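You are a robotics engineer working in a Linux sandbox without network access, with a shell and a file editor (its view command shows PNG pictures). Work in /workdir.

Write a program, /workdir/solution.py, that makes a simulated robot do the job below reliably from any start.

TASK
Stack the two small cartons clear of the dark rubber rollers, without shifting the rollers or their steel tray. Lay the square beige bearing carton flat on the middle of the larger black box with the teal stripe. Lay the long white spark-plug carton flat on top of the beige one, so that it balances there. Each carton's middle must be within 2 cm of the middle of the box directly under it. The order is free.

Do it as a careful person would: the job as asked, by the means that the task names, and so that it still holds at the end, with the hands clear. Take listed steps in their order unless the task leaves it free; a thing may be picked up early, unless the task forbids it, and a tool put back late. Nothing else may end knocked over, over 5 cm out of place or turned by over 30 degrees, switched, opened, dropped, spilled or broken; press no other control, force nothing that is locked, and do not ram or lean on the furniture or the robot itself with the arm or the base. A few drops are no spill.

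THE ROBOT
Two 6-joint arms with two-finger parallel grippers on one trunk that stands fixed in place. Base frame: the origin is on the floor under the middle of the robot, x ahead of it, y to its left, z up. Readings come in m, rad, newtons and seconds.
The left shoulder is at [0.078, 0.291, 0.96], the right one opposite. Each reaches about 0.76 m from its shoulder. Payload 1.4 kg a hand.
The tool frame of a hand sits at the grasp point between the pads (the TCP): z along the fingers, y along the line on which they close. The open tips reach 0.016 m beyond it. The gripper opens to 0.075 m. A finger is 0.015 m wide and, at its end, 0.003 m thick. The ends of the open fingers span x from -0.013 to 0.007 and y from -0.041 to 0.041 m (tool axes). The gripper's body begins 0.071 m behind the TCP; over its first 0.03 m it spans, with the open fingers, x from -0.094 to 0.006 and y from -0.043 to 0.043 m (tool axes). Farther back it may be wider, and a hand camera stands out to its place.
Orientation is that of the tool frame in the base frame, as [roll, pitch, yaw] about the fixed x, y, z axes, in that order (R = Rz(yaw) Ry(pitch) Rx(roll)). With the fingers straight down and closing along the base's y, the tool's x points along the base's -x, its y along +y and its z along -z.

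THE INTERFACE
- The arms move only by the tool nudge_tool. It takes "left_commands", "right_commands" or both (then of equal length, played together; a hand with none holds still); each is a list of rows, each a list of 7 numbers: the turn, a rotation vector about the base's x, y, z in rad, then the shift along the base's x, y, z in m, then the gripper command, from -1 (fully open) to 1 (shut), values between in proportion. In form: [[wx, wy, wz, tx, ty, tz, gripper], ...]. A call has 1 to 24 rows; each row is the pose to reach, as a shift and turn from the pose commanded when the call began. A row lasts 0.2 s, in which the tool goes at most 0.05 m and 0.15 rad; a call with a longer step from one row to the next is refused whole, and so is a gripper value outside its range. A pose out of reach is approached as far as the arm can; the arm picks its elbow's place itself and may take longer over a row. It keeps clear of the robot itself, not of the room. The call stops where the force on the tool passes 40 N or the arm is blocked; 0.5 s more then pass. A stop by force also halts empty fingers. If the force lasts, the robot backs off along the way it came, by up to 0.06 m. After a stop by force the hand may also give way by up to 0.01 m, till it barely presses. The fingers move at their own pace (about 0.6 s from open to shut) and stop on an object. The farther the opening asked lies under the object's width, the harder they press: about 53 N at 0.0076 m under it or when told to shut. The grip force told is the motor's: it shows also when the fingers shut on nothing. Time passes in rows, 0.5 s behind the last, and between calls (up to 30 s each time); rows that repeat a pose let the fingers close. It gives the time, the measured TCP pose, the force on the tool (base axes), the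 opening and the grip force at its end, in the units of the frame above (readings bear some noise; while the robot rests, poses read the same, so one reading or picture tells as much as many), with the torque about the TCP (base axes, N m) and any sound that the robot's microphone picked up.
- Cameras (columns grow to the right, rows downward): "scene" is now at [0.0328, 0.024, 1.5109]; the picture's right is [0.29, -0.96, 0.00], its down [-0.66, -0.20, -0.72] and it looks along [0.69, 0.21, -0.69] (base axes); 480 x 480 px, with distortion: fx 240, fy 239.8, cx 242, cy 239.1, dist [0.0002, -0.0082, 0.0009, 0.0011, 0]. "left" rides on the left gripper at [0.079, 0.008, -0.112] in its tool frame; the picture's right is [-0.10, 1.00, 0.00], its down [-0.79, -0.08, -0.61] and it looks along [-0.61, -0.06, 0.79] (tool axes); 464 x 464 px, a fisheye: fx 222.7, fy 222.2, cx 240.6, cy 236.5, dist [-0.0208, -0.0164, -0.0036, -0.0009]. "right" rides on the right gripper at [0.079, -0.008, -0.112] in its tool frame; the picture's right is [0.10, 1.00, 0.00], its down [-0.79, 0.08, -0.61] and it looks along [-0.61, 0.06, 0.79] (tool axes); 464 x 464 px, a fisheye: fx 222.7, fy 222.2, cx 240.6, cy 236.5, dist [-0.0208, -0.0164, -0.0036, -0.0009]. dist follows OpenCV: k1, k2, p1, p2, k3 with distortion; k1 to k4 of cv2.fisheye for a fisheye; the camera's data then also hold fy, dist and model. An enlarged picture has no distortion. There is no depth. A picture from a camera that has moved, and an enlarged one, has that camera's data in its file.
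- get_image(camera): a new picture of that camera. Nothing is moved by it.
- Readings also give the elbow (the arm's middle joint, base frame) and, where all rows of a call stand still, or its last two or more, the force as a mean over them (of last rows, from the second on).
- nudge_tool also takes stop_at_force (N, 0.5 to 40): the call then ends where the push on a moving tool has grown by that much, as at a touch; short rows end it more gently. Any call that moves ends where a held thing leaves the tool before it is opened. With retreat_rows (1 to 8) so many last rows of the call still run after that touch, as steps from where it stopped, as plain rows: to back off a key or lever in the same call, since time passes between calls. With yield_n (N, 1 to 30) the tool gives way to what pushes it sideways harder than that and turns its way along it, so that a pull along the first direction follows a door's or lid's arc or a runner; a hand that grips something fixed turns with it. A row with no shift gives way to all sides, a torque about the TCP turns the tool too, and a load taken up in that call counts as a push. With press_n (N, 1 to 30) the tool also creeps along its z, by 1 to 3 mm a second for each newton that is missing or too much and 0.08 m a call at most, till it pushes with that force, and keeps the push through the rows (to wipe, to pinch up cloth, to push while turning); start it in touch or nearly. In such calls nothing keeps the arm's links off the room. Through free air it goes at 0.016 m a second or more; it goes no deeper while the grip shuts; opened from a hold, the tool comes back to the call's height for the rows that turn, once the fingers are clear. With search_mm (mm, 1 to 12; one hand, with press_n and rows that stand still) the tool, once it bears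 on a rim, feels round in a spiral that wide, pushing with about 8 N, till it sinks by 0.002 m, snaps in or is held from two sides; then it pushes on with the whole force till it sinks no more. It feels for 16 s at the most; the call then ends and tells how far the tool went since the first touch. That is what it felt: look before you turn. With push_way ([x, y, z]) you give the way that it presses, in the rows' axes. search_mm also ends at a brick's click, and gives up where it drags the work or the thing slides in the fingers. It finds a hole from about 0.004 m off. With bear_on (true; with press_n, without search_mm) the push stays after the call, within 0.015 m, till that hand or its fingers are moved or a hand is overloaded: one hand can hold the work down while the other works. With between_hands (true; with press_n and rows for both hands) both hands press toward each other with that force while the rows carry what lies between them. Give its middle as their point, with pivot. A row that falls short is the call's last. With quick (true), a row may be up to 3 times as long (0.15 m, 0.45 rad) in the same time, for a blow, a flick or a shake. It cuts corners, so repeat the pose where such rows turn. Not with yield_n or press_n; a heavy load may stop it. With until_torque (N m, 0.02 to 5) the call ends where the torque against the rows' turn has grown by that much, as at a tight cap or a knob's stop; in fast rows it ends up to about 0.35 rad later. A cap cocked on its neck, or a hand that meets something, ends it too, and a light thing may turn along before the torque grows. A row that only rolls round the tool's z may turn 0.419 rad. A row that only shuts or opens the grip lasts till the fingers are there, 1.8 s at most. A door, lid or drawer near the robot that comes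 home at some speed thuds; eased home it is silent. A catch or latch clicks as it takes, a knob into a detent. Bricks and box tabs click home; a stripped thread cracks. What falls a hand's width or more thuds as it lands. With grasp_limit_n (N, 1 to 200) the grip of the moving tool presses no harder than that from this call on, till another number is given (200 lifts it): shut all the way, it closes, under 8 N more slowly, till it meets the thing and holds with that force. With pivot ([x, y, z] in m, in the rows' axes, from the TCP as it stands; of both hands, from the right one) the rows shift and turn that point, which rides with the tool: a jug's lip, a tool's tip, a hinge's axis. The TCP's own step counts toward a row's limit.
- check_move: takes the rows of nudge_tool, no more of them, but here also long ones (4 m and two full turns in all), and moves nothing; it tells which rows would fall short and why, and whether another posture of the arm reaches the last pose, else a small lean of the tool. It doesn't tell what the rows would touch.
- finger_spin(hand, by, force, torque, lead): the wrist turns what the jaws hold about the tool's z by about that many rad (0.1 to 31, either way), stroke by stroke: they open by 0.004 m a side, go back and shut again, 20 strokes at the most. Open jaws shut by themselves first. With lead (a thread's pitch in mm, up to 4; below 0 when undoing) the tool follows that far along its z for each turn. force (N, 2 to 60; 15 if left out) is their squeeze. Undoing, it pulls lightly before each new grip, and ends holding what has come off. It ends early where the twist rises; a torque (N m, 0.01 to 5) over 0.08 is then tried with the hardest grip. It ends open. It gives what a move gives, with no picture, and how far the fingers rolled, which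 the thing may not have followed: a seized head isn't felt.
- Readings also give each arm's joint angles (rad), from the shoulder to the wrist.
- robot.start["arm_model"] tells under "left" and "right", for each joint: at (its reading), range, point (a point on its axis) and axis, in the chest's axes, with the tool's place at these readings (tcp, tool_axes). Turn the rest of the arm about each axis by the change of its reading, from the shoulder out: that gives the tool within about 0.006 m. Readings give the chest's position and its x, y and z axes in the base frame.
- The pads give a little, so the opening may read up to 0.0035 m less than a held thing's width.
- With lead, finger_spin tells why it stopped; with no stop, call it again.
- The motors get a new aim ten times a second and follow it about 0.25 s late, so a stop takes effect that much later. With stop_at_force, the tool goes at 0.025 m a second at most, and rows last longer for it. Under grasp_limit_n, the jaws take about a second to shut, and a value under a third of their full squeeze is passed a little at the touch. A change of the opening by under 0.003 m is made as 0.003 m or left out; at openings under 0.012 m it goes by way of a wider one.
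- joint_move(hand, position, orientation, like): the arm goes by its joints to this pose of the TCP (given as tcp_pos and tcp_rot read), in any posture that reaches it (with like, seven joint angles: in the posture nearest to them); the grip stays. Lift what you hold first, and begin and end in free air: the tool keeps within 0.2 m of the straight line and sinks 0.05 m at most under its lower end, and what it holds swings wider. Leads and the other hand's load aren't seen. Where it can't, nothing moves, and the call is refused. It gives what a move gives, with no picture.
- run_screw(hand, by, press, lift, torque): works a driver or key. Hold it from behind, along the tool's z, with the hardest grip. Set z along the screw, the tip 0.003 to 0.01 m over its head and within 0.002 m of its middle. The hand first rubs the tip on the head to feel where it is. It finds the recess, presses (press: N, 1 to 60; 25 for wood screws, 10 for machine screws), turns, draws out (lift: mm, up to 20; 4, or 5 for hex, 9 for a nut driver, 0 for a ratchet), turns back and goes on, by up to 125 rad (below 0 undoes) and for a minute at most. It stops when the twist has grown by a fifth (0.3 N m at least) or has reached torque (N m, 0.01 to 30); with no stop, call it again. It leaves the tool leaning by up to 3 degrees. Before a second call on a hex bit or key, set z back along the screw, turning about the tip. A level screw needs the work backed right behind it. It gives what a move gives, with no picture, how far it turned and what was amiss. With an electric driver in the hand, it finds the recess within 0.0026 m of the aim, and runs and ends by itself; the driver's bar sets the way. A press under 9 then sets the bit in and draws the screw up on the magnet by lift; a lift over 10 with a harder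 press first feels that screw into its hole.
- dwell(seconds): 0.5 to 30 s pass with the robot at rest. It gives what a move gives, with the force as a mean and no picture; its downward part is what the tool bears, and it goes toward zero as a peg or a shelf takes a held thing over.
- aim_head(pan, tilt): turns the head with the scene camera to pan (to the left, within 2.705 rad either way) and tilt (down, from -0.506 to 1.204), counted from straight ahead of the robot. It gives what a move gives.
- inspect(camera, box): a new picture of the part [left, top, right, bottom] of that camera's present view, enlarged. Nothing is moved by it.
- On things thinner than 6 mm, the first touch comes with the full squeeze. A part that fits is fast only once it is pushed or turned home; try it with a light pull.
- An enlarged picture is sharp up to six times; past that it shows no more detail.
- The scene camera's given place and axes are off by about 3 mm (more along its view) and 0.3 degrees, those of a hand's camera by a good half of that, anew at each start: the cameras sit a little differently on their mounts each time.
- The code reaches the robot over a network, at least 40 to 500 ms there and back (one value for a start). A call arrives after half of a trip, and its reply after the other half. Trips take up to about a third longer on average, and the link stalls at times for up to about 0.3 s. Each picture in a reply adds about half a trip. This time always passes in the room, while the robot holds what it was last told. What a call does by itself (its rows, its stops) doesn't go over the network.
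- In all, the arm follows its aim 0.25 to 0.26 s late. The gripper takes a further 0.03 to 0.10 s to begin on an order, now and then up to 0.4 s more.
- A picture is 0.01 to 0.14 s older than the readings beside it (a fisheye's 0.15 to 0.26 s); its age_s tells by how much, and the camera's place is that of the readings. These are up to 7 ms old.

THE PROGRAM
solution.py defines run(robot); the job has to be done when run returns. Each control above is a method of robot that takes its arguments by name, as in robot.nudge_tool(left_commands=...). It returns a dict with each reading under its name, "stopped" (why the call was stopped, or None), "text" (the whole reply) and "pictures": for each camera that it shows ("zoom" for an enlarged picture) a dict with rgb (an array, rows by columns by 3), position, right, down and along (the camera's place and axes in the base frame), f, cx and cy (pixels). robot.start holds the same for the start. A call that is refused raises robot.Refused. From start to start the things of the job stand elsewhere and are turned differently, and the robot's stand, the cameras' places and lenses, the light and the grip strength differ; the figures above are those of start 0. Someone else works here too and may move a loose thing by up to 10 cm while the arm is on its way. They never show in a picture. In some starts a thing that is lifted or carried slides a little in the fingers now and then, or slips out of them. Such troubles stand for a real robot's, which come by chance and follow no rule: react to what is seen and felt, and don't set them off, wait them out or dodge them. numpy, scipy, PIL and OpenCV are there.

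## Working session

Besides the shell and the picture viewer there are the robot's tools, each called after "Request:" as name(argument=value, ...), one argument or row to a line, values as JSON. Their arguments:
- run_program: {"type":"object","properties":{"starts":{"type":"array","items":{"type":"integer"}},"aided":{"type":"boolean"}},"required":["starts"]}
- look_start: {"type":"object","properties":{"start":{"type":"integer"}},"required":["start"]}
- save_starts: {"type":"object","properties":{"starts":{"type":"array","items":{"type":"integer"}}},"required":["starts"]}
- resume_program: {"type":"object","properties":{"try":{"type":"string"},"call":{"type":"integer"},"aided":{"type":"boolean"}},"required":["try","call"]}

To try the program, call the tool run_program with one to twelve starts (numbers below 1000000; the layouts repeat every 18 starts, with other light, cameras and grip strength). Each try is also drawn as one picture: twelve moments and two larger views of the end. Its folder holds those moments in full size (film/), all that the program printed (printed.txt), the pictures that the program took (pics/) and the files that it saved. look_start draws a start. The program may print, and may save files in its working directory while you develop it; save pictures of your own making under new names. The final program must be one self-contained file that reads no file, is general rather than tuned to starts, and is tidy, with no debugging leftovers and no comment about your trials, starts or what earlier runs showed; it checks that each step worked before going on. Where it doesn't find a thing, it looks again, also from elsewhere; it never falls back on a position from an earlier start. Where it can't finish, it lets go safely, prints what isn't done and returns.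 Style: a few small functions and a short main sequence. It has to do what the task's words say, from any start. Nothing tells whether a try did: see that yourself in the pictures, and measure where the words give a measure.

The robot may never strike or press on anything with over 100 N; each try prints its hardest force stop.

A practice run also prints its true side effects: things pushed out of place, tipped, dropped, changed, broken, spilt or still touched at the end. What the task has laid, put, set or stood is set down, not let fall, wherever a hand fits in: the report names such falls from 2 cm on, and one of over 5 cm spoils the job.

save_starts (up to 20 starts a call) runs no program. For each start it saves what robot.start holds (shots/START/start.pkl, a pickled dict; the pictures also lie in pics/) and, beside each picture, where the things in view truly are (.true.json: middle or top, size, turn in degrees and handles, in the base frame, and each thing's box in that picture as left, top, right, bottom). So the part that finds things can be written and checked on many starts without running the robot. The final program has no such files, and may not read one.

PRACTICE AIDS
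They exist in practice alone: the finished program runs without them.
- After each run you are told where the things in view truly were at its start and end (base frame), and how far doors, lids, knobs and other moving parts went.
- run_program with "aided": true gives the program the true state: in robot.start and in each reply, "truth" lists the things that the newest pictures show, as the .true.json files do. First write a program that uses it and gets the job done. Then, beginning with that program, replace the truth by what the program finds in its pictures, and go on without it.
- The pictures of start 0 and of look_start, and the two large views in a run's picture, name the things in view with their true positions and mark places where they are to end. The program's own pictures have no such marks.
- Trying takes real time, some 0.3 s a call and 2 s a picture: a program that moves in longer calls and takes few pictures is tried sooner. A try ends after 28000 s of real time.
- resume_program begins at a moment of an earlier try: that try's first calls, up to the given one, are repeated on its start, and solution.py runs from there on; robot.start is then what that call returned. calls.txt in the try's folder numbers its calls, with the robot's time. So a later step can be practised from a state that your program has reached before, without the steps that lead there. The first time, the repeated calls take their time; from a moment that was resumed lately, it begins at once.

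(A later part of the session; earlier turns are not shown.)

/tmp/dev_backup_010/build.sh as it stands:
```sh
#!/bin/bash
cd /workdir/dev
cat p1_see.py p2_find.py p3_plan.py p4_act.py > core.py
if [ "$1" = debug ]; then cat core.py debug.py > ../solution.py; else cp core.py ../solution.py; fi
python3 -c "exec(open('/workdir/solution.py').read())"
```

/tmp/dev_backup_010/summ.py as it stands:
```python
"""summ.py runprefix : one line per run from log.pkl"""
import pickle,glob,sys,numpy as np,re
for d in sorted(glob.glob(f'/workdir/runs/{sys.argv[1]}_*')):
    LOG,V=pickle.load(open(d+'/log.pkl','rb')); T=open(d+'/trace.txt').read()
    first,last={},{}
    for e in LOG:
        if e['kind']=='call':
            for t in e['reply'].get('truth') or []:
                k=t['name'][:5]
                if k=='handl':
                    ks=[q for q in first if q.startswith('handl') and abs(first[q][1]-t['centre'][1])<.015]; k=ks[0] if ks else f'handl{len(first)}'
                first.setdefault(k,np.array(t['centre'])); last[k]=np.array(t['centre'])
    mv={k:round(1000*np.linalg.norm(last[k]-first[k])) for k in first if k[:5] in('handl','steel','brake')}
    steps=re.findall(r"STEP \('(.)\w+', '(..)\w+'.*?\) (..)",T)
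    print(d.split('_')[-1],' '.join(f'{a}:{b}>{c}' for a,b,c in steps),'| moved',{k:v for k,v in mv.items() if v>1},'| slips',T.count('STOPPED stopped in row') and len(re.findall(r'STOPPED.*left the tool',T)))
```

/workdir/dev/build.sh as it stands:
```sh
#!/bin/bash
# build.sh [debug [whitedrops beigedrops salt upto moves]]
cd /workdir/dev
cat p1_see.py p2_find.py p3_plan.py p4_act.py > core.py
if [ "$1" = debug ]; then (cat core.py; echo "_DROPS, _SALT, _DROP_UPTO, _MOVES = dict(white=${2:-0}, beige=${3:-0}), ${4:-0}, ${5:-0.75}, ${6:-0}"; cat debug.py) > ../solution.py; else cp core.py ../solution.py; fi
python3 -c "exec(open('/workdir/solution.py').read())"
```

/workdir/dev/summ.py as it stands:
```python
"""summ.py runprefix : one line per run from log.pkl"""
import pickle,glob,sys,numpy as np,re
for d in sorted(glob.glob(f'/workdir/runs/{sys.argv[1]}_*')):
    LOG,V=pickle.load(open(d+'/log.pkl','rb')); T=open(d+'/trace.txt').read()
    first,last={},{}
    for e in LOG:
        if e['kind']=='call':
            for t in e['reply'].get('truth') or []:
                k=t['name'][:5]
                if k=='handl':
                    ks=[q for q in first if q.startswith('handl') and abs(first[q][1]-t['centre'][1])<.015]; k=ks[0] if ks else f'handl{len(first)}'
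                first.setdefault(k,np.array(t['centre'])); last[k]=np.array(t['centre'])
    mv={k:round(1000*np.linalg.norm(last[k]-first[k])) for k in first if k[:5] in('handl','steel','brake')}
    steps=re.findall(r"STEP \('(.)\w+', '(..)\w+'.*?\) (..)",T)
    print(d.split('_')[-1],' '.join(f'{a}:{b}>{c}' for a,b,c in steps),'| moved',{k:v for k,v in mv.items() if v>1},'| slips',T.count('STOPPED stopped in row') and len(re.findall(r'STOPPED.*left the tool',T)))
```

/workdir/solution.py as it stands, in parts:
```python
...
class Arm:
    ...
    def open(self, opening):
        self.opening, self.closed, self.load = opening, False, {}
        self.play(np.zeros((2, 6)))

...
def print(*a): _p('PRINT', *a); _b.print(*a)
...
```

Request:
run_program(
  starts=[5,13,2,12,16,7,11,4],
  aided=true,
)

```text
start 5: the program ran to its end; ended at 310 s after 179 calls; force stops 0; side effects: none; picture: runs/028_start5/film.png
truly, at the start (base frame, m): bearing box middle [0.643, -0.022, 0.842], turned 0.0 degrees; brake shoe box middle [0.658, 0.155, 0.82], turned 85.0 degrees; spark plug box middle [0.537, -0.04, 0.85], turned 0.0 degrees; handlebar grip middle [0.57, -0.077, 0.819], turned 0.0 degrees; blast air valve middle [0.338, 0.43, 0.935], turned to -0.0 degrees (shut 0.0, open 90.0); handlebar grip middle [0.57, -0.04, 0.819], turned 0.0 degrees; steel parts tray middle [0.57, -0.04, 0.812], turned 0.0 degrees; handlebar grip middle [0.57, -0.003, 0.819], turned 0.0 degrees; filter press door middle [0.724, 0.087, 0.934], turned to 0.0 degrees (shut 0.0, open 110.0); filter press key middle [0.726, 0.09, 1.13], slid to -0.0 (shut 0.0, open 0.004)
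truly, at the end (base frame, m): bearing box middle [0.659, 0.16, 0.85], turned -46.0 degrees; brake shoe box middle [0.658, 0.155, 0.82], turned 84.0 degrees; spark plug box middle [0.657, 0.164, 0.874], turned -11.0 degrees; blast air valve middle [0.338, 0.43, 0.935], turned to -0.0 degrees (shut 0.0, open 90.0)
truly, parts that move: blast air valve turns from 0 (shut) to 90 (open) degrees: -0 at the start, -0 to -0 on the way, -0 at the end; filter press door turns from 0 (shut) to 110 (open) degrees: 0 at the start, 0 to 0 on the way, 0 at the end; filter press key slides from 0 (shut) to 4 (open) mm: -0 at the start, -0 to -0 on the way, -0 at the end; filter press ram slides from 0 (shut) to 155 (open) mm: 0 at the start, 0 to 0 on the way, 0 at the end; waste oil bucket handle turns from 93 (shut) to -93 (open) degrees: 93 at the start, 93 to 93 on the way, 93 at the end
Looking again: the beige carton is no longer in the hand.
Both cartons are stacked on the black box.

start 13: the program ran to its end; ended at 292 s after 171 calls; force stops 0; side effects: none; picture: runs/028_start13/film.png
truly, at the start (base frame, m): bearing box middle [0.643, -0.022, 0.842], turned 0.0 degrees; brake shoe box middle [0.652, 0.136, 0.82], turned 98.0 degrees; spark plug box middle [0.537, -0.04, 0.85], turned 0.0 degrees; blast air valve middle [0.338, 0.43, 0.935], turned to -0.0 degrees (shut 0.0, open 90.0); handlebar grip middle [0.57, -0.077, 0.819], turned 0.0 degrees; handlebar grip middle [0.57, -0.04, 0.819], turned 0.0 degrees; steel parts tray middle [0.57, -0.04, 0.812], turned 0.0 degrees; handlebar grip middle [0.57, -0.003, 0.819], turned 0.0 degrees; filter press door middle [0.724, 0.087, 0.934], turned to 0.0 degrees (shut 0.0, open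 110.0)
truly, at the end (base frame, m): bearing box middle [0.654, 0.138, 0.85], turned -19.0 degrees; brake shoe box middle [0.652, 0.136, 0.82], turned 98.0 degrees; spark plug box middle [0.65, 0.14, 0.874], turned -20.0 degrees
truly, parts that move: blast air valve turns from 0 (shut) to 90 (open) degrees: -0 at the start, -0 to -0 on the way, -0 at the end; filter press door turns from 0 (shut) to 110 (open) degrees: 0 at the start, 0 to 0 on the way, 0 at the end; filter press key slides from 0 (shut) to 4 (open) mm: -0 at the start, -0 to -0 on the way, -0 at the end; filter press ram slides from 0 (shut) to 155 (open) mm: 0 at the start, 0 to 0 on the way, 0 at the end; waste oil bucket handle turns from 93 (shut) to -93 (open) degrees: 93 at the start, 93 to 93 on the way, 93 at the end
Looking again: the beige carton is no longer in the hand.
Both cartons are stacked on the black box.

start 2: the program ran to its end; ended at 312 s after 182 calls; force stops 0; side effects: none; picture: runs/028_start2/film.png
truly, at the start (base frame, m): bearing box middle [0.643, -0.072, 0.842], turned 0.0 degrees; brake shoe box middle [0.596, 0.163, 0.82], turned 75.0 degrees; spark plug box middle [0.537, -0.09, 0.85], turned 0.0 degrees; blast air valve middle [0.338, 0.38, 0.935], turned to -0.0 degrees (shut 0.0, open 90.0); handlebar grip middle [0.57, -0.053, 0.819], turned 0.0 degrees; handlebar grip middle [0.57, -0.09, 0.819], turned 0.0 degrees; steel parts tray middle [0.57, -0.09, 0.812], turned 0.0 degrees; handlebar grip middle [0.57, -0.127, 0.819], turned 0.0 degrees; filter press door middle [0.724, 0.037, 0.934], turned to 0.0 degrees (shut 0.0, open 110.0)
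truly, at the end (base frame, m): bearing box middle [0.599, 0.162, 0.85], turned 20.0 degrees; brake shoe box middle [0.596, 0.163, 0.82], turned 75.0 degrees; spark plug box middle [0.599, 0.166, 0.874], turned 0.0 degrees; handlebar grip middle [0.57, -0.127, 0.819], turned 0.0 degrees
truly, parts that move: blast air valve turns from 0 (shut) to 90 (open) degrees: -0 at the start, -0 to -0 on the way, -0 at the end; filter press door turns from 0 (shut) to 110 (open) degrees: 0 at the start, 0 to 0 on the way, 0 at the end; filter press key slides from 0 (shut) to 4 (open) mm: -0 at the start, -0 to -0 on the way, -0 at the end; filter press ram slides from 0 (shut) to 155 (open) mm: 0 at the start, 0 to 0 on the way, 0 at the end; waste oil bucket handle turns from 93 (shut) to -93 (open) degrees: 93 at the start, 93 to 93 on the way, 93 at the end
Looking again: the beige carton is no longer in the hand.
Both cartons are stacked on the black box.

start 12: the program ran to its end; ended at 285 s after 173 calls; force stops 0; side effects: none; picture: runs/028_start12/film.png
truly, at the start (base frame, m): bearing box middle [0.643, 0.028, 0.842], turned 0.0 degrees; brake shoe box middle [0.557, 0.194, 0.82], turned -2.0 degrees; spark plug box middle [0.537, 0.01, 0.85], turned 0.0 degrees; blast air valve middle [0.338, 0.48, 0.935], turned to -0.0 degrees (shut 0.0, open 90.0); handlebar grip middle [0.57, 0.047, 0.819], turned 0.0 degrees; handlebar grip middle [0.57, 0.01, 0.819], turned 0.0 degrees; handlebar grip middle [0.57, -0.027, 0.819], turned 0.0 degrees; steel parts tray middle [0.57, 0.01, 0.812], turned 0.0 degrees; filter press door middle [0.724, 0.137, 0.934], turned to 0.0 degrees (shut 0.0, open 110.0)
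truly, at the end (base frame, m): bearing box middle [0.557, 0.196, 0.85], turned -11.0 degrees; brake shoe box middle [0.557, 0.194, 0.82], turned -2.0 degrees; spark plug box middle [0.555, 0.197, 0.874], turned -9.0 degrees; blast air valve middle [0.338, 0.48, 0.935], turned to -0.0 degrees (shut 0.0, open 90.0)
truly, parts that move: blast air valve turns from 0 (shut) to 90 (open) degrees: -0 at the start, -0 to -0 on the way, -0 at the end; filter press door turns from 0 (shut) to 110 (open) degrees: 0 at the start, 0 to 0 on the way, 0 at the end; filter press key slides from 0 (shut) to 4 (open) mm: -0 at the start, -0 to -0 on the way, -0 at the end; filter press ram slides from 0 (shut) to 155 (open) mm: 0 at the start, 0 to 0 on the way, 0 at the end; waste oil bucket handle turns from 93 (shut) to -93 (open) degrees: 93 at the start, 93 to 93 on the way, 93 at the end
Looking again: the beige carton is no longer in the hand.
Both cartons are stacked on the black box.

start 16: the program ran to its end; ended at 353 s after 224 calls; force stops 0; side effects: none; picture: runs/028_start16/film.png
truly, at the start (base frame, m): bearing box middle [0.693, -0.072, 0.842], turned 0.0 degrees; brake shoe box middle [0.624, 0.137, 0.82], turned -56.0 degrees; spark plug box middle [0.587, -0.09, 0.85], turned 0.0 degrees; blast air valve middle [0.388, 0.38, 0.935], turned to -0.0 degrees (shut 0.0, open 90.0); handlebar grip middle [0.62, -0.127, 0.819], turned 0.0 degrees; handlebar grip middle [0.62, -0.09, 0.819], turned 0.0 degrees; steel parts tray middle [0.62, -0.09, 0.812], turned 0.0 degrees; handlebar grip middle [0.62, -0.053, 0.819], turned 0.0 degrees
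truly, at the end (base frame, m): bearing box middle [0.621, 0.14, 0.85], turned -20.0 degrees; brake shoe box middle [0.623, 0.139, 0.82], turned -57.0 degrees; spark plug box middle [0.62, 0.14, 0.874], turned 39.0 degrees; blast air valve middle [0.388, 0.38, 0.935], turned to -0.0 degrees (shut 0.0, open 90.0)
truly, parts that move: blast air valve turns from 0 (shut) to 90 (open) degrees: -0 at the start, -0 to -0 on the way, -0 at the end; filter press door turns from 0 (shut) to 110 (open) degrees: 0 at the start, 0 to 0 on the way, 0 at the end; filter press key slides from 0 (shut) to 4 (open) mm: -0 at the start, -0 to -0 on the way, -0 at the end; filter press ram slides from 0 (shut) to 155 (open) mm: 0 at the start, 0 to 0 on the way, 0 at the end; waste oil bucket handle turns from 93 (shut) to -93 (open) degrees: 93 at the start, 93 to 93 on the way, 93 at the end
Looking again: the beige carton is no longer in the hand.
Both cartons are stacked on the black box.

start 7: the program ran to its end; ended at 288 s after 177 calls; force stops 0; side effects: none; picture: runs/028_start7/film.png
truly, at the start (base frame, m): bearing box middle [0.643, -0.022, 0.842], turned 0.0 degrees; brake shoe box middle [0.563, 0.175, 0.82], turned -134.0 degrees; spark plug box middle [0.537, -0.04, 0.85], turned 0.0 degrees; blast air valve middle [0.338, 0.43, 0.935], turned to -0.0 degrees (shut 0.0, open 90.0); handlebar grip middle [0.57, -0.003, 0.819], turned 0.0 degrees; handlebar grip middle [0.57, -0.04, 0.819], turned 0.0 degrees; steel parts tray middle [0.57, -0.04, 0.812], turned 0.0 degrees; handlebar grip middle [0.57, -0.077, 0.819], turned 0.0 degrees; filter press door middle [0.724, 0.087, 0.934], turned to 0.0 degrees (shut 0.0, open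 110.0)
truly, at the end (base frame, m): bearing box middle [0.559, 0.177, 0.85], turned -11.0 degrees; brake shoe box middle [0.563, 0.175, 0.82], turned -134.0 degrees; spark plug box middle [0.565, 0.178, 0.874], turned -9.0 degrees; blast air valve middle [0.338, 0.43, 0.935], turned to -0.0 degrees (shut 0.0, open 90.0)
truly, parts that move: blast air valve turns from 0 (shut) to 90 (open) degrees: -0 at the start, -0 to -0 on the way, -0 at the end; filter press door turns from 0 (shut) to 110 (open) degrees: 0 at the start, 0 to 0 on the way, 0 at the end; filter press key slides from 0 (shut) to 4 (open) mm: -0 at the start, -0 to -0 on the way, -0 at the end; filter press ram slides from 0 (shut) to 155 (open) mm: 0 at the start, 0 to 0 on the way, 0 at the end; waste oil bucket handle turns from 93 (shut) to -93 (open) degrees: 93 at the start, 93 to 93 on the way, 93 at the end
Looking again: the beige carton is no longer in the hand.
Both cartons are stacked on the black box.

start 11: the program ran to its end; ended at 409 s after 216 calls; force stops 0; side effects: none; picture: runs/028_start11/film.png
truly, at the start (base frame, m): bearing box middle [0.643, -0.072, 0.842], turned 0.0 degrees; brake shoe box middle [0.546, 0.092, 0.82], turned 138.0 degrees; spark plug box middle [0.537, -0.09, 0.85], turned 0.0 degrees; blast air valve middle [0.338, 0.38, 0.935], turned to -0.0 degrees (shut 0.0, open 90.0); handlebar grip middle [0.57, -0.127, 0.819], turned 0.0 degrees; handlebar grip middle [0.57, -0.09, 0.819], turned 0.0 degrees; steel parts tray middle [0.57, -0.09, 0.812], turned 0.0 degrees; handlebar grip middle [0.57, -0.053, 0.819], turned 0.0 degrees; filter press door middle [0.724, 0.037, 0.934], turned to 0.0 degrees (shut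 0.0, open 110.0); filter press key middle [0.726, 0.04, 1.13], slid to -0.0 (shut 0.0, open 0.004)
truly, at the end (base frame, m): bearing box middle [0.544, 0.088, 0.85], turned 62.0 degrees; brake shoe box middle [0.546, 0.092, 0.82], turned 138.0 degrees; spark plug box middle [0.543, 0.086, 0.874], turned 40.0 degrees; handlebar grip middle [0.57, -0.127, 0.819], turned 0.0 degrees
truly, parts that move: blast air valve turns from 0 (shut) to 90 (open) degrees: -0 at the start, -0 to -0 on the way, -0 at the end; filter press door turns from 0 (shut) to 110 (open) degrees: 0 at the start, 0 to 0 on the way, 0 at the end; filter press key slides from 0 (shut) to 4 (open) mm: -0 at the start, -0 to -0 on the way, -0 at the end; filter press ram slides from 0 (shut) to 155 (open) mm: 0 at the start, 0 to 0 on the way, 0 at the end; waste oil bucket handle turns from 93 (shut) to -93 (open) degrees: 93 at the start, 93 to 93 on the way, 93 at the end
Looking again: the beige carton is no longer in the hand.
Looking again: no hand can get at the beige carton.
Both cartons are stacked on the black box.

start 4: the program ran to its end; ended at 314 s after 179 calls; force stops 0; side effects: none; picture: runs/028_start4/film.png
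truly, at the start (base frame, m): bearing box middle [0.643, -0.022, 0.842], turned 0.0 degrees; brake shoe box middle [0.583, 0.169, 0.82], turned 71.0 degrees; spark plug box middle [0.537, -0.04, 0.85], turned 0.0 degrees; blast air valve middle [0.338, 0.43, 0.935], turned to -0.0 degrees (shut 0.0, open 90.0); handlebar grip middle [0.57, -0.077, 0.819], turned 0.0 degrees; handlebar grip middle [0.57, -0.04, 0.819], turned 0.0 degrees; steel parts tray middle [0.57, -0.04, 0.812], turned 0.0 degrees; handlebar grip middle [0.57, -0.003, 0.819], turned 0.0 degrees; filter press door middle [0.724, 0.087, 0.934], turned to 0.0 degrees (shut 0.0, open 110.0)
truly, at the end (base frame, m): bearing box middle [0.584, 0.168, 0.85], turned -91.0 degrees; brake shoe box middle [0.583, 0.169, 0.82], turned 71.0 degrees; spark plug box middle [0.586, 0.171, 0.874], turned -10.0 degrees
truly, parts that move: blast air valve turns from 0 (shut) to 90 (open) degrees: -0 at the start, -0 to -0 on the way, -0 at the end; filter press door turns from 0 (shut) to 110 (open) degrees: 0 at the start, 0 to 0 on the way, 0 at the end; filter press key slides from 0 (shut) to 4 (open) mm: -0 at the start, -0 to -0 on the way, -0 at the end; filter press ram slides from 0 (shut) to 155 (open) mm: 0 at the start, 0 to 0 on the way, 0 at the end; waste oil bucket handle turns from 93 (shut) to -93 (open) degrees: 93 at the start, 93 to 93 on the way, 93 at the end
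Looking again: the beige carton is no longer in the hand.
Both cartons are stacked on the black box.
```

```bash
cd /workdir/dev; python3 summ.py 028; ./build.sh debug 1 0 2 0.6 0
```

```text
start11 r:be>bl r:be>bl r:wh>be | moved {} | slips 0
start12 l:be>bl l:be>bl l:wh>be | moved {} | slips 0
start13 l:be>bl l:be>bl l:wh>be | moved {} | slips 0
start16 r:wh>ta r:be>bl l:be>bl r:wh>be | moved {'brake': 2} | slips 0
start2 r:be>bl l:be>bl l:wh>be | moved {} | slips 0
start4 l:be>bl l:be>bl l:wh>be | moved {} | slips 0
start5 l:be>bl l:be>bl l:wh>be | moved {} | slips 0
start7 l:be>bl l:be>bl l:wh>be | moved {} | slips 0
```

Request:
run_program(
  starts=[0,1,9,3,14,15,8,17],
  aided=true,
)

```text
start 0: the program ran to its end; ended at 222 s after 145 calls; force stops 0; side effects: none; picture: runs/029_start0/film.png
truly, at the start (base frame, m): bearing box middle [0.643, -0.022, 0.842], turned 0.0 degrees; brake shoe box middle [0.585, 0.178, 0.82], turned -124.0 degrees; spark plug box middle [0.537, -0.04, 0.85], turned 0.0 degrees; blast air valve middle [0.338, 0.43, 0.935], turned to -0.0 degrees (shut 0.0, open 90.0); handlebar grip middle [0.57, -0.003, 0.819], turned 0.0 degrees; handlebar grip middle [0.57, -0.04, 0.819], turned 0.0 degrees; steel parts tray middle [0.57, -0.04, 0.812], turned 0.0 degrees; handlebar grip middle [0.57, -0.077, 0.819], turned 0.0 degrees; filter press door middle [0.724, 0.087, 0.934], turned to 0.0 degrees (shut 0.0, open 110.0)
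truly, at the end (base frame, m): bearing box middle [0.59, 0.179, 0.85], turned -1.0 degrees; brake shoe box middle [0.585, 0.178, 0.82], turned -124.0 degrees; spark plug box middle [0.589, 0.181, 0.874], turned -10.0 degrees
truly, parts that move: blast air valve turns from 0 (shut) to 90 (open) degrees: -0 at the start, -0 to -0 on the way, -0 at the end; filter press door turns from 0 (shut) to 110 (open) degrees: 0 at the start, 0 to 0 on the way, 0 at the end; filter press key slides from 0 (shut) to 4 (open) mm: -0 at the start, -0 to -0 on the way, -0 at the end; filter press ram slides from 0 (shut) to 155 (open) mm: 0 at the start, 0 to 0 on the way, 0 at the end; waste oil bucket handle turns from 93 (shut) to -93 (open) degrees: 93 at the start, 93 to 93 on the way, 93 at the end
Looking again: the white carton is no longer in the hand.
Both cartons are stacked on the black box.

start 1: the program ran to its end; ended at 273 s after 140 calls; force stops 0; side effects: none; picture: runs/029_start1/film.png
truly, at the start (base frame, m): bearing box middle [0.643, 0.028, 0.842], turned 0.0 degrees; brake shoe box middle [0.616, 0.183, 0.82], turned -116.0 degrees; spark plug box middle [0.537, 0.01, 0.85], turned 0.0 degrees; blast air valve middle [0.338, 0.48, 0.935], turned to -0.0 degrees (shut 0.0, open 90.0); handlebar grip middle [0.57, -0.027, 0.819], turned 0.0 degrees; handlebar grip middle [0.57, 0.01, 0.819], turned 0.0 degrees; steel parts tray middle [0.57, 0.01, 0.812], turned 0.0 degrees; handlebar grip middle [0.57, 0.047, 0.819], turned 0.0 degrees
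truly, at the end (base frame, m): bearing box middle [0.615, 0.185, 0.85], turned -9.0 degrees; brake shoe box middle [0.616, 0.183, 0.82], turned -116.0 degrees; spark plug box middle [0.616, 0.186, 0.874], turned -10.0 degrees; blast air valve middle [0.338, 0.48, 0.935], turned to -0.0 degrees (shut 0.0, open 90.0)
truly, parts that move: blast air valve turns from 0 (shut) to 90 (open) degrees: -0 at the start, -0 to -0 on the way, -0 at the end; filter press door turns from 0 (shut) to 110 (open) degrees: 0 at the start, 0 to 0 on the way, 0 at the end; filter press key slides from 0 (shut) to 4 (open) mm: -0 at the start, -0 to -0 on the way, -0 at the end; filter press ram slides from 0 (shut) to 155 (open) mm: 0 at the start, 0 to 0 on the way, 0 at the end; waste oil bucket handle turns from 93 (shut) to -93 (open) degrees: 93 at the start, 93 to 93 on the way, 93 at the end
Looking again: the white carton is no longer in the hand.
Both cartons are stacked on the black box.

start 9: the program ran to its end; ended at 231 s after 148 calls; force stops 0; side effects: none; picture: runs/029_start9/film.png
truly, at the start (base frame, m): bearing box middle [0.643, -0.072, 0.842], turned 0.0 degrees; brake shoe box middle [0.636, 0.122, 0.82], turned -171.0 degrees; spark plug box middle [0.537, -0.09, 0.85], turned 0.0 degrees; blast air valve middle [0.338, 0.38, 0.935], turned to -0.0 degrees (shut 0.0, open 90.0); handlebar grip middle [0.57, -0.127, 0.819], turned 0.0 degrees; handlebar grip middle [0.57, -0.09, 0.819], turned 0.0 degrees; steel parts tray middle [0.57, -0.09, 0.812], turned 0.0 degrees; handlebar grip middle [0.57, -0.053, 0.819], turned 0.0 degrees; filter press door middle [0.724, 0.037, 0.934], turned to 0.0 degrees (shut 0.0,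 open 110.0)
truly, at the end (base frame, m): bearing box middle [0.635, 0.121, 0.85], turned 31.0 degrees; brake shoe box middle [0.636, 0.122, 0.82], turned -171.0 degrees; spark plug box middle [0.632, 0.123, 0.874], turned -10.0 degrees; handlebar grip middle [0.57, -0.127, 0.819], turned 0.0 degrees
truly, parts that move: blast air valve turns from 0 (shut) to 90 (open) degrees: -0 at the start, -0 to -0 on the way, -0 at the end; filter press door turns from 0 (shut) to 110 (open) degrees: 0 at the start, 0 to 0 on the way, 0 at the end; filter press key slides from 0 (shut) to 4 (open) mm: -0 at the start, -0 to -0 on the way, -0 at the end; filter press ram slides from 0 (shut) to 155 (open) mm: 0 at the start, 0 to 0 on the way, 0 at the end; waste oil bucket handle turns from 93 (shut) to -93 (open) degrees: 93 at the start, 93 to 93 on the way, 93 at the end
Looking again: the white carton is no longer in the hand.
Both cartons are stacked on the black box.

start 3: the program ran to its end; ended at 311 s after 187 calls; force stops 0; side effects: none; picture: runs/029_start3/film.png
truly, at the start (base frame, m): bearing box middle [0.693, -0.072, 0.842], turned 0.0 degrees; brake shoe box middle [0.583, 0.162, 0.82], turned 91.0 degrees; spark plug box middle [0.587, -0.09, 0.85], turned 0.0 degrees; blast air valve middle [0.388, 0.38, 0.935], turned to -0.0 degrees (shut 0.0, open 90.0); handlebar grip middle [0.62, -0.127, 0.819], turned 0.0 degrees; handlebar grip middle [0.62, -0.09, 0.819], turned 0.0 degrees; steel parts tray middle [0.62, -0.09, 0.812], turned 0.0 degrees; handlebar grip middle [0.62, -0.053, 0.819], turned 0.0 degrees
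truly, at the end (base frame, m): bearing box middle [0.585, 0.16, 0.85], turned 29.0 degrees; brake shoe box middle [0.583, 0.162, 0.82], turned 91.0 degrees; spark plug box middle [0.583, 0.157, 0.874], turned 40.0 degrees; blast air valve middle [0.388, 0.38, 0.935], turned to -0.0 degrees (shut 0.0, open 90.0)
truly, parts that move: blast air valve turns from 0 (shut) to 90 (open) degrees: -0 at the start, -0 to -0 on the way, -0 at the end; filter press door turns from 0 (shut) to 110 (open) degrees: 0 at the start, 0 to 0 on the way, 0 at the end; filter press key slides from 0 (shut) to 4 (open) mm: -0 at the start, -0 to -0 on the way, -0 at the end; filter press ram slides from 0 (shut) to 155 (open) mm: 0 at the start, 0 to 0 on the way, 0 at the end; waste oil bucket handle turns from 93 (shut) to -93 (open) degrees: 93 at the start, 93 to 93 on the way, 93 at the end
Looking again: the white carton is no longer in the hand.
Both cartons are stacked on the black box.

start 14: the program ran to its end; ended at 315 s after 182 calls; force stops 0; side effects: none; picture: runs/029_start14/film.png
truly, at the start (base frame, m): bearing box middle [0.643, -0.022, 0.842], turned 0.0 degrees; brake shoe box middle [0.59, 0.153, 0.82], turned -9.0 degrees; spark plug box middle [0.537, -0.04, 0.85], turned 0.0 degrees; blast air valve middle [0.338, 0.43, 0.935], turned to -0.0 degrees (shut 0.0, open 90.0); handlebar grip middle [0.57, -0.077, 0.819], turned 0.0 degrees; handlebar grip middle [0.57, -0.003, 0.819], turned 0.0 degrees; handlebar grip middle [0.57, -0.04, 0.819], turned 0.0 degrees; steel parts tray middle [0.57, -0.04, 0.812], turned 0.0 degrees; filter press door middle [0.724, 0.087, 0.934], turned to 0.0 degrees (shut 0.0, open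 110.0); filter press key middle [0.726, 0.09, 1.13], slid to -0.0 (shut 0.0, open 0.004)
truly, at the end (base frame, m): bearing box middle [0.594, 0.153, 0.85], turned 1.0 degrees; brake shoe box middle [0.59, 0.153, 0.82], turned -9.0 degrees; spark plug box middle [0.592, 0.154, 0.874], turned -9.0 degrees
truly, parts that move: blast air valve turns from 0 (shut) to 90 (open) degrees: -0 at the start, -0 to -0 on the way, -0 at the end; filter press door turns from 0 (shut) to 110 (open) degrees: 0 at the start, 0 to 0 on the way, 0 at the end; filter press key slides from 0 (shut) to 4 (open) mm: -0 at the start, -0 to -0 on the way, -0 at the end; filter press ram slides from 0 (shut) to 155 (open) mm: 0 at the start, 0 to 0 on the way, 0 at the end; waste oil bucket handle turns from 93 (shut) to -93 (open) degrees: 93 at the start, 93 to 93 on the way, 93 at the end
Looking again: the white carton is no longer in the hand.
Looking again: the white carton is not where it was.
Both cartons are stacked on the black box.

start 15: the program ran to its end; ended at 223 s after 147 calls; force stops 0; side effects: none; picture: runs/029_start15/film.png
truly, at the start (base frame, m): bearing box middle [0.643, -0.072, 0.842], turned 0.0 degrees; brake shoe box middle [0.557, 0.135, 0.82], turned 51.0 degrees; spark plug box middle [0.537, -0.09, 0.85], turned 0.0 degrees; blast air valve middle [0.338, 0.38, 0.935], turned to -0.0 degrees (shut 0.0, open 90.0); handlebar grip middle [0.57, -0.127, 0.819], turned 0.0 degrees; handlebar grip middle [0.57, -0.09, 0.819], turned 0.0 degrees; handlebar grip middle [0.57, -0.053, 0.819], turned 0.0 degrees; steel parts tray middle [0.57, -0.09, 0.812], turned 0.0 degrees; filter press door middle [0.724, 0.037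, 0.934], turned to 0.0 degrees (shut 0.0, open 110.0)
truly, at the end (base frame, m): bearing box middle [0.555, 0.135, 0.85], turned 40.0 degrees; brake shoe box middle [0.557, 0.135, 0.82], turned 51.0 degrees; spark plug box middle [0.554, 0.134, 0.874], turned 50.0 degrees; handlebar grip middle [0.57, -0.128, 0.819], turned 0.0 degrees
truly, parts that move: blast air valve turns from 0 (shut) to 90 (open) degrees: -0 at the start, -0 to -0 on the way, -0 at the end; filter press door turns from 0 (shut) to 110 (open) degrees: 0 at the start, 0 to 0 on the way, 0 at the end; filter press key slides from 0 (shut) to 4 (open) mm: -0 at the start, -0 to -0 on the way, -0 at the end; filter press ram slides from 0 (shut) to 155 (open) mm: 0 at the start, 0 to 0 on the way, 0 at the end; waste oil bucket handle turns from 93 (shut) to -93 (open) degrees: 93 at the start, 93 to 93 on the way, 93 at the end
Looking again: the white carton is no longer in the hand.
Both cartons are stacked on the black box.

start 8: the program ran to its end; ended at 214 s after 143 calls; force stops 0; side effects: none; picture: runs/029_start8/film.png
truly, at the start (base frame, m): bearing box middle [0.643, -0.022, 0.842], turned 0.0 degrees; brake shoe box middle [0.528, 0.124, 0.82], turned -15.0 degrees; spark plug box middle [0.537, -0.04, 0.85], turned 0.0 degrees; blast air valve middle [0.338, 0.43, 0.935], turned to -0.0 degrees (shut 0.0, open 90.0); handlebar grip middle [0.57, -0.077, 0.819], turned 0.0 degrees; handlebar grip middle [0.57, -0.04, 0.819], turned 0.0 degrees; steel parts tray middle [0.57, -0.04, 0.812], turned 0.0 degrees; handlebar grip middle [0.57, -0.003, 0.819], turned 0.0 degrees; filter press door middle [0.724, 0.087, 0.934], turned to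 0.0 degrees (shut 0.0, open 110.0)
truly, at the end (base frame, m): bearing box middle [0.529, 0.126, 0.85], turned -20.0 degrees; brake shoe box middle [0.528, 0.124, 0.82], turned -15.0 degrees; spark plug box middle [0.532, 0.126, 0.874], turned 41.0 degrees
truly, parts that move: blast air valve turns from 0 (shut) to 90 (open) degrees: -0 at the start, -0 to -0 on the way, -0 at the end; filter press door turns from 0 (shut) to 110 (open) degrees: 0 at the start, 0 to 0 on the way, 0 at the end; filter press key slides from 0 (shut) to 4 (open) mm: -0 at the start, -0 to -0 on the way, -0 at the end; filter press ram slides from 0 (shut) to 155 (open) mm: 0 at the start, 0 to 0 on the way, 0 at the end; waste oil bucket handle turns from 93 (shut) to -93 (open) degrees: 93 at the start, 93 to 93 on the way, 93 at the end
Looking again: the white carton is no longer in the hand.
Both cartons are stacked on the black box.

start 17: the program ran to its end; ended at 246 s after 142 calls; force stops 0; side effects: none; picture: runs/029_start17/film.png
truly, at the start (base frame, m): bearing box middle [0.643, -0.022, 0.842], turned 0.0 degrees; brake shoe box middle [0.544, 0.141, 0.82], turned 126.0 degrees; spark plug box middle [0.537, -0.04, 0.85], turned 0.0 degrees; blast air valve middle [0.338, 0.43, 0.935], turned to -0.0 degrees (shut 0.0, open 90.0); handlebar grip middle [0.57, -0.077, 0.819], turned 0.0 degrees; handlebar grip middle [0.57, -0.04, 0.819], turned 0.0 degrees; steel parts tray middle [0.57, -0.04, 0.812], turned 0.0 degrees; handlebar grip middle [0.57, -0.003, 0.819], turned 0.0 degrees; filter press door middle [0.724, 0.087, 0.934], turned to 0.0 degrees (shut 0.0, open 110.0)
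truly, at the end (base frame, m): bearing box middle [0.547, 0.142, 0.85], turned -20.0 degrees; brake shoe box middle [0.544, 0.141, 0.82], turned 126.0 degrees; spark plug box middle [0.557, 0.147, 0.874], turned -30.0 degrees; blast air valve middle [0.338, 0.43, 0.935], turned to -0.0 degrees (shut 0.0, open 90.0)
truly, parts that move: blast air valve turns from 0 (shut) to 90 (open) degrees: -0 at the start, -0 to -0 on the way, -0 at the end; filter press door turns from 0 (shut) to 110 (open) degrees: 0 at the start, 0 to 0 on the way, 0 at the end; filter press key slides from 0 (shut) to 4 (open) mm: -0 at the start, -0 to -0 on the way, -0 at the end; filter press ram slides from 0 (shut) to 155 (open) mm: 0 at the start, 0 to 0 on the way, 0 at the end; waste oil bucket handle turns from 93 (shut) to -93 (open) degrees: 93 at the start, 93 to 93 on the way, 93 at the end
Looking again: the white carton is no longer in the hand.
Both cartons are stacked on the black box.
```

```bash
cd /workdir/dev; python3 summ.py 029; ./build.sh; cp ../solution.py old/solution_v023_clean.py
diff old/solution_v022_clean.py ../solution.py; python3 - <<'EOF'
import ast,re
s=open('/workdir/solution.py').read(); t=ast.parse(s)
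names=[n.name for n in ast.walk(t) if isinstance(n,(ast.FunctionDef,ast.ClassDef))]+[x.id for n in t.body if isinstance(n,ast.Assign) for g in n.targets for x in ast.walk(g) if isinstance(x,ast.Name)]
print('unused:',[n for n in names if len(re.findall(r'\b'+n+r'\b',s))<2])
print('max line',max(map(len,s.split('\n'))),'| file access / truth:',re.findall(r'(?<![.\w])open\(|truth|pickle|_DROP',s))
EOF
```

```text
start0 l:be>bl l:wh>be l:wh>be | moved {} | slips 0
start1 l:be>bl l:wh>be l:wh>be | moved {} | slips 0
start14 l:be>bl l:wh>be l:wh>be l:wh>be | moved {} | slips 0
start15 r:be>bl r:wh>be r:wh>be | moved {} | slips 0
start17 l:be>bl l:wh>be l:wh>be | moved {} | slips 0
start3 r:wh>ta r:be>bl l:wh>be r:wh>be | moved {} | slips 0
start8 l:be>bl l:wh>be r:wh>be | moved {} | slips 0
start9 r:be>bl l:wh>be l:wh>be | moved {} | slips 0
440a441,442
> ON_EDGE = ((0,), (-105, -90, -75, 75, 90, 105), range(0, 76, 3), (0, -0.01), (0.012, 0.018), (1, 0.7, 0.5))
> CHOICES = (PLAIN, CRAMPED, ON_EDGE)
489c491
<     cost[(spare < 0.003 + 0.004 * care) | (bend > 1.2) | (roll > 1.85)] = np.inf
---
>     cost[(spare < 0.003 + 0.004 * care) | (bend > 1.2) | (roll > 1.85) | (abs(tools[:, 2, 1]) > 0.9)] = np.inf
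507c509
<     across = 2 * (half[1] * np.cos(roll * DEG) + half[2] * abs(np.sin(roll * DEG)))
---
>     across = 2 * (half[1] * abs(np.cos(roll * DEG)) + half[2] * abs(np.sin(roll * DEG)))
511c513,515
<     firm = (abs(along) < half[0] - 0.012) & ((abs(roll) <= 15) | (shallow == 0) & (name == "white"))
---
>     squared = 90 * np.round(roll / 90)
>     firm = (abs(along) < half[0] - 0.012) & (shallow < half[1] - 0.007)
>     firm &= (abs(roll - squared) <= 15) | (shallow == 0) & (name == "white")
514c518,519
<     return [Grasp(cost[i], tools[i], opening[i], inv(square[i])) for i in np.argsort(cost) if np.isfinite(cost[i])]
---
>     held = inv(pose(turn=np.outer(squared, (DEG, 0, 0))) @ square)
>     return [Grasp(cost[i], tools[i], opening[i], held[i]) for i in np.argsort(cost) if np.isfinite(cost[i])]
519c524
<     askew = np.arctan2(-held[1, 2], held[1, 1])
---
>     askew = np.clip(np.arctan2(-held[1, 2], held[1, 1]), -60 * DEG, 60 * DEG)  # any steeper, it might stay on edge
580c585
<     for choices, things in product((PLAIN, CRAMPED), (world, cleared)):
---
>     for choices, things in product(CHOICES, (world, cleared)):
592c597
<     for choices in (PLAIN, CRAMPED):
---
>     for choices in CHOICES:
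605c610
< CARRY_GAP = 0.015
---
> CARRY_GAP = 0.022
639c644,647
<         return self.closed and SIZE[name][1] - 0.005 < self.width() < norm(SIZE[name][1:]) + 0.003
---
>         if name not in self.load:
>             return False
>         across = SIZE[name][abs(self.load[name][1, :3]).argmax()]
>         return across - 0.005 < self.width() < norm(SIZE[name][1:]) + 0.003
665c673
<         self.move(pose((0, 0, self.lag() + SAG)) @ goal)
---
>         self.move(pose((0, 0, max(self.lag() + SAG, 0.005))) @ goal)
835c843
<     ways = product((0.5, 0), (PLAIN, CRAMPED))
---
>     ways = product((0.5, 0), CHOICES)
842a851
>     lay_at, arm.load = inv(arm.place()) @ world.pop(name), {name: plan.grasp.held}
845d853
<     lay_at, arm.load = inv(arm.place()) @ world.pop(name), {name: plan.grasp.held}
unused: []
max line 120 | file access / truth: ['open(']
```

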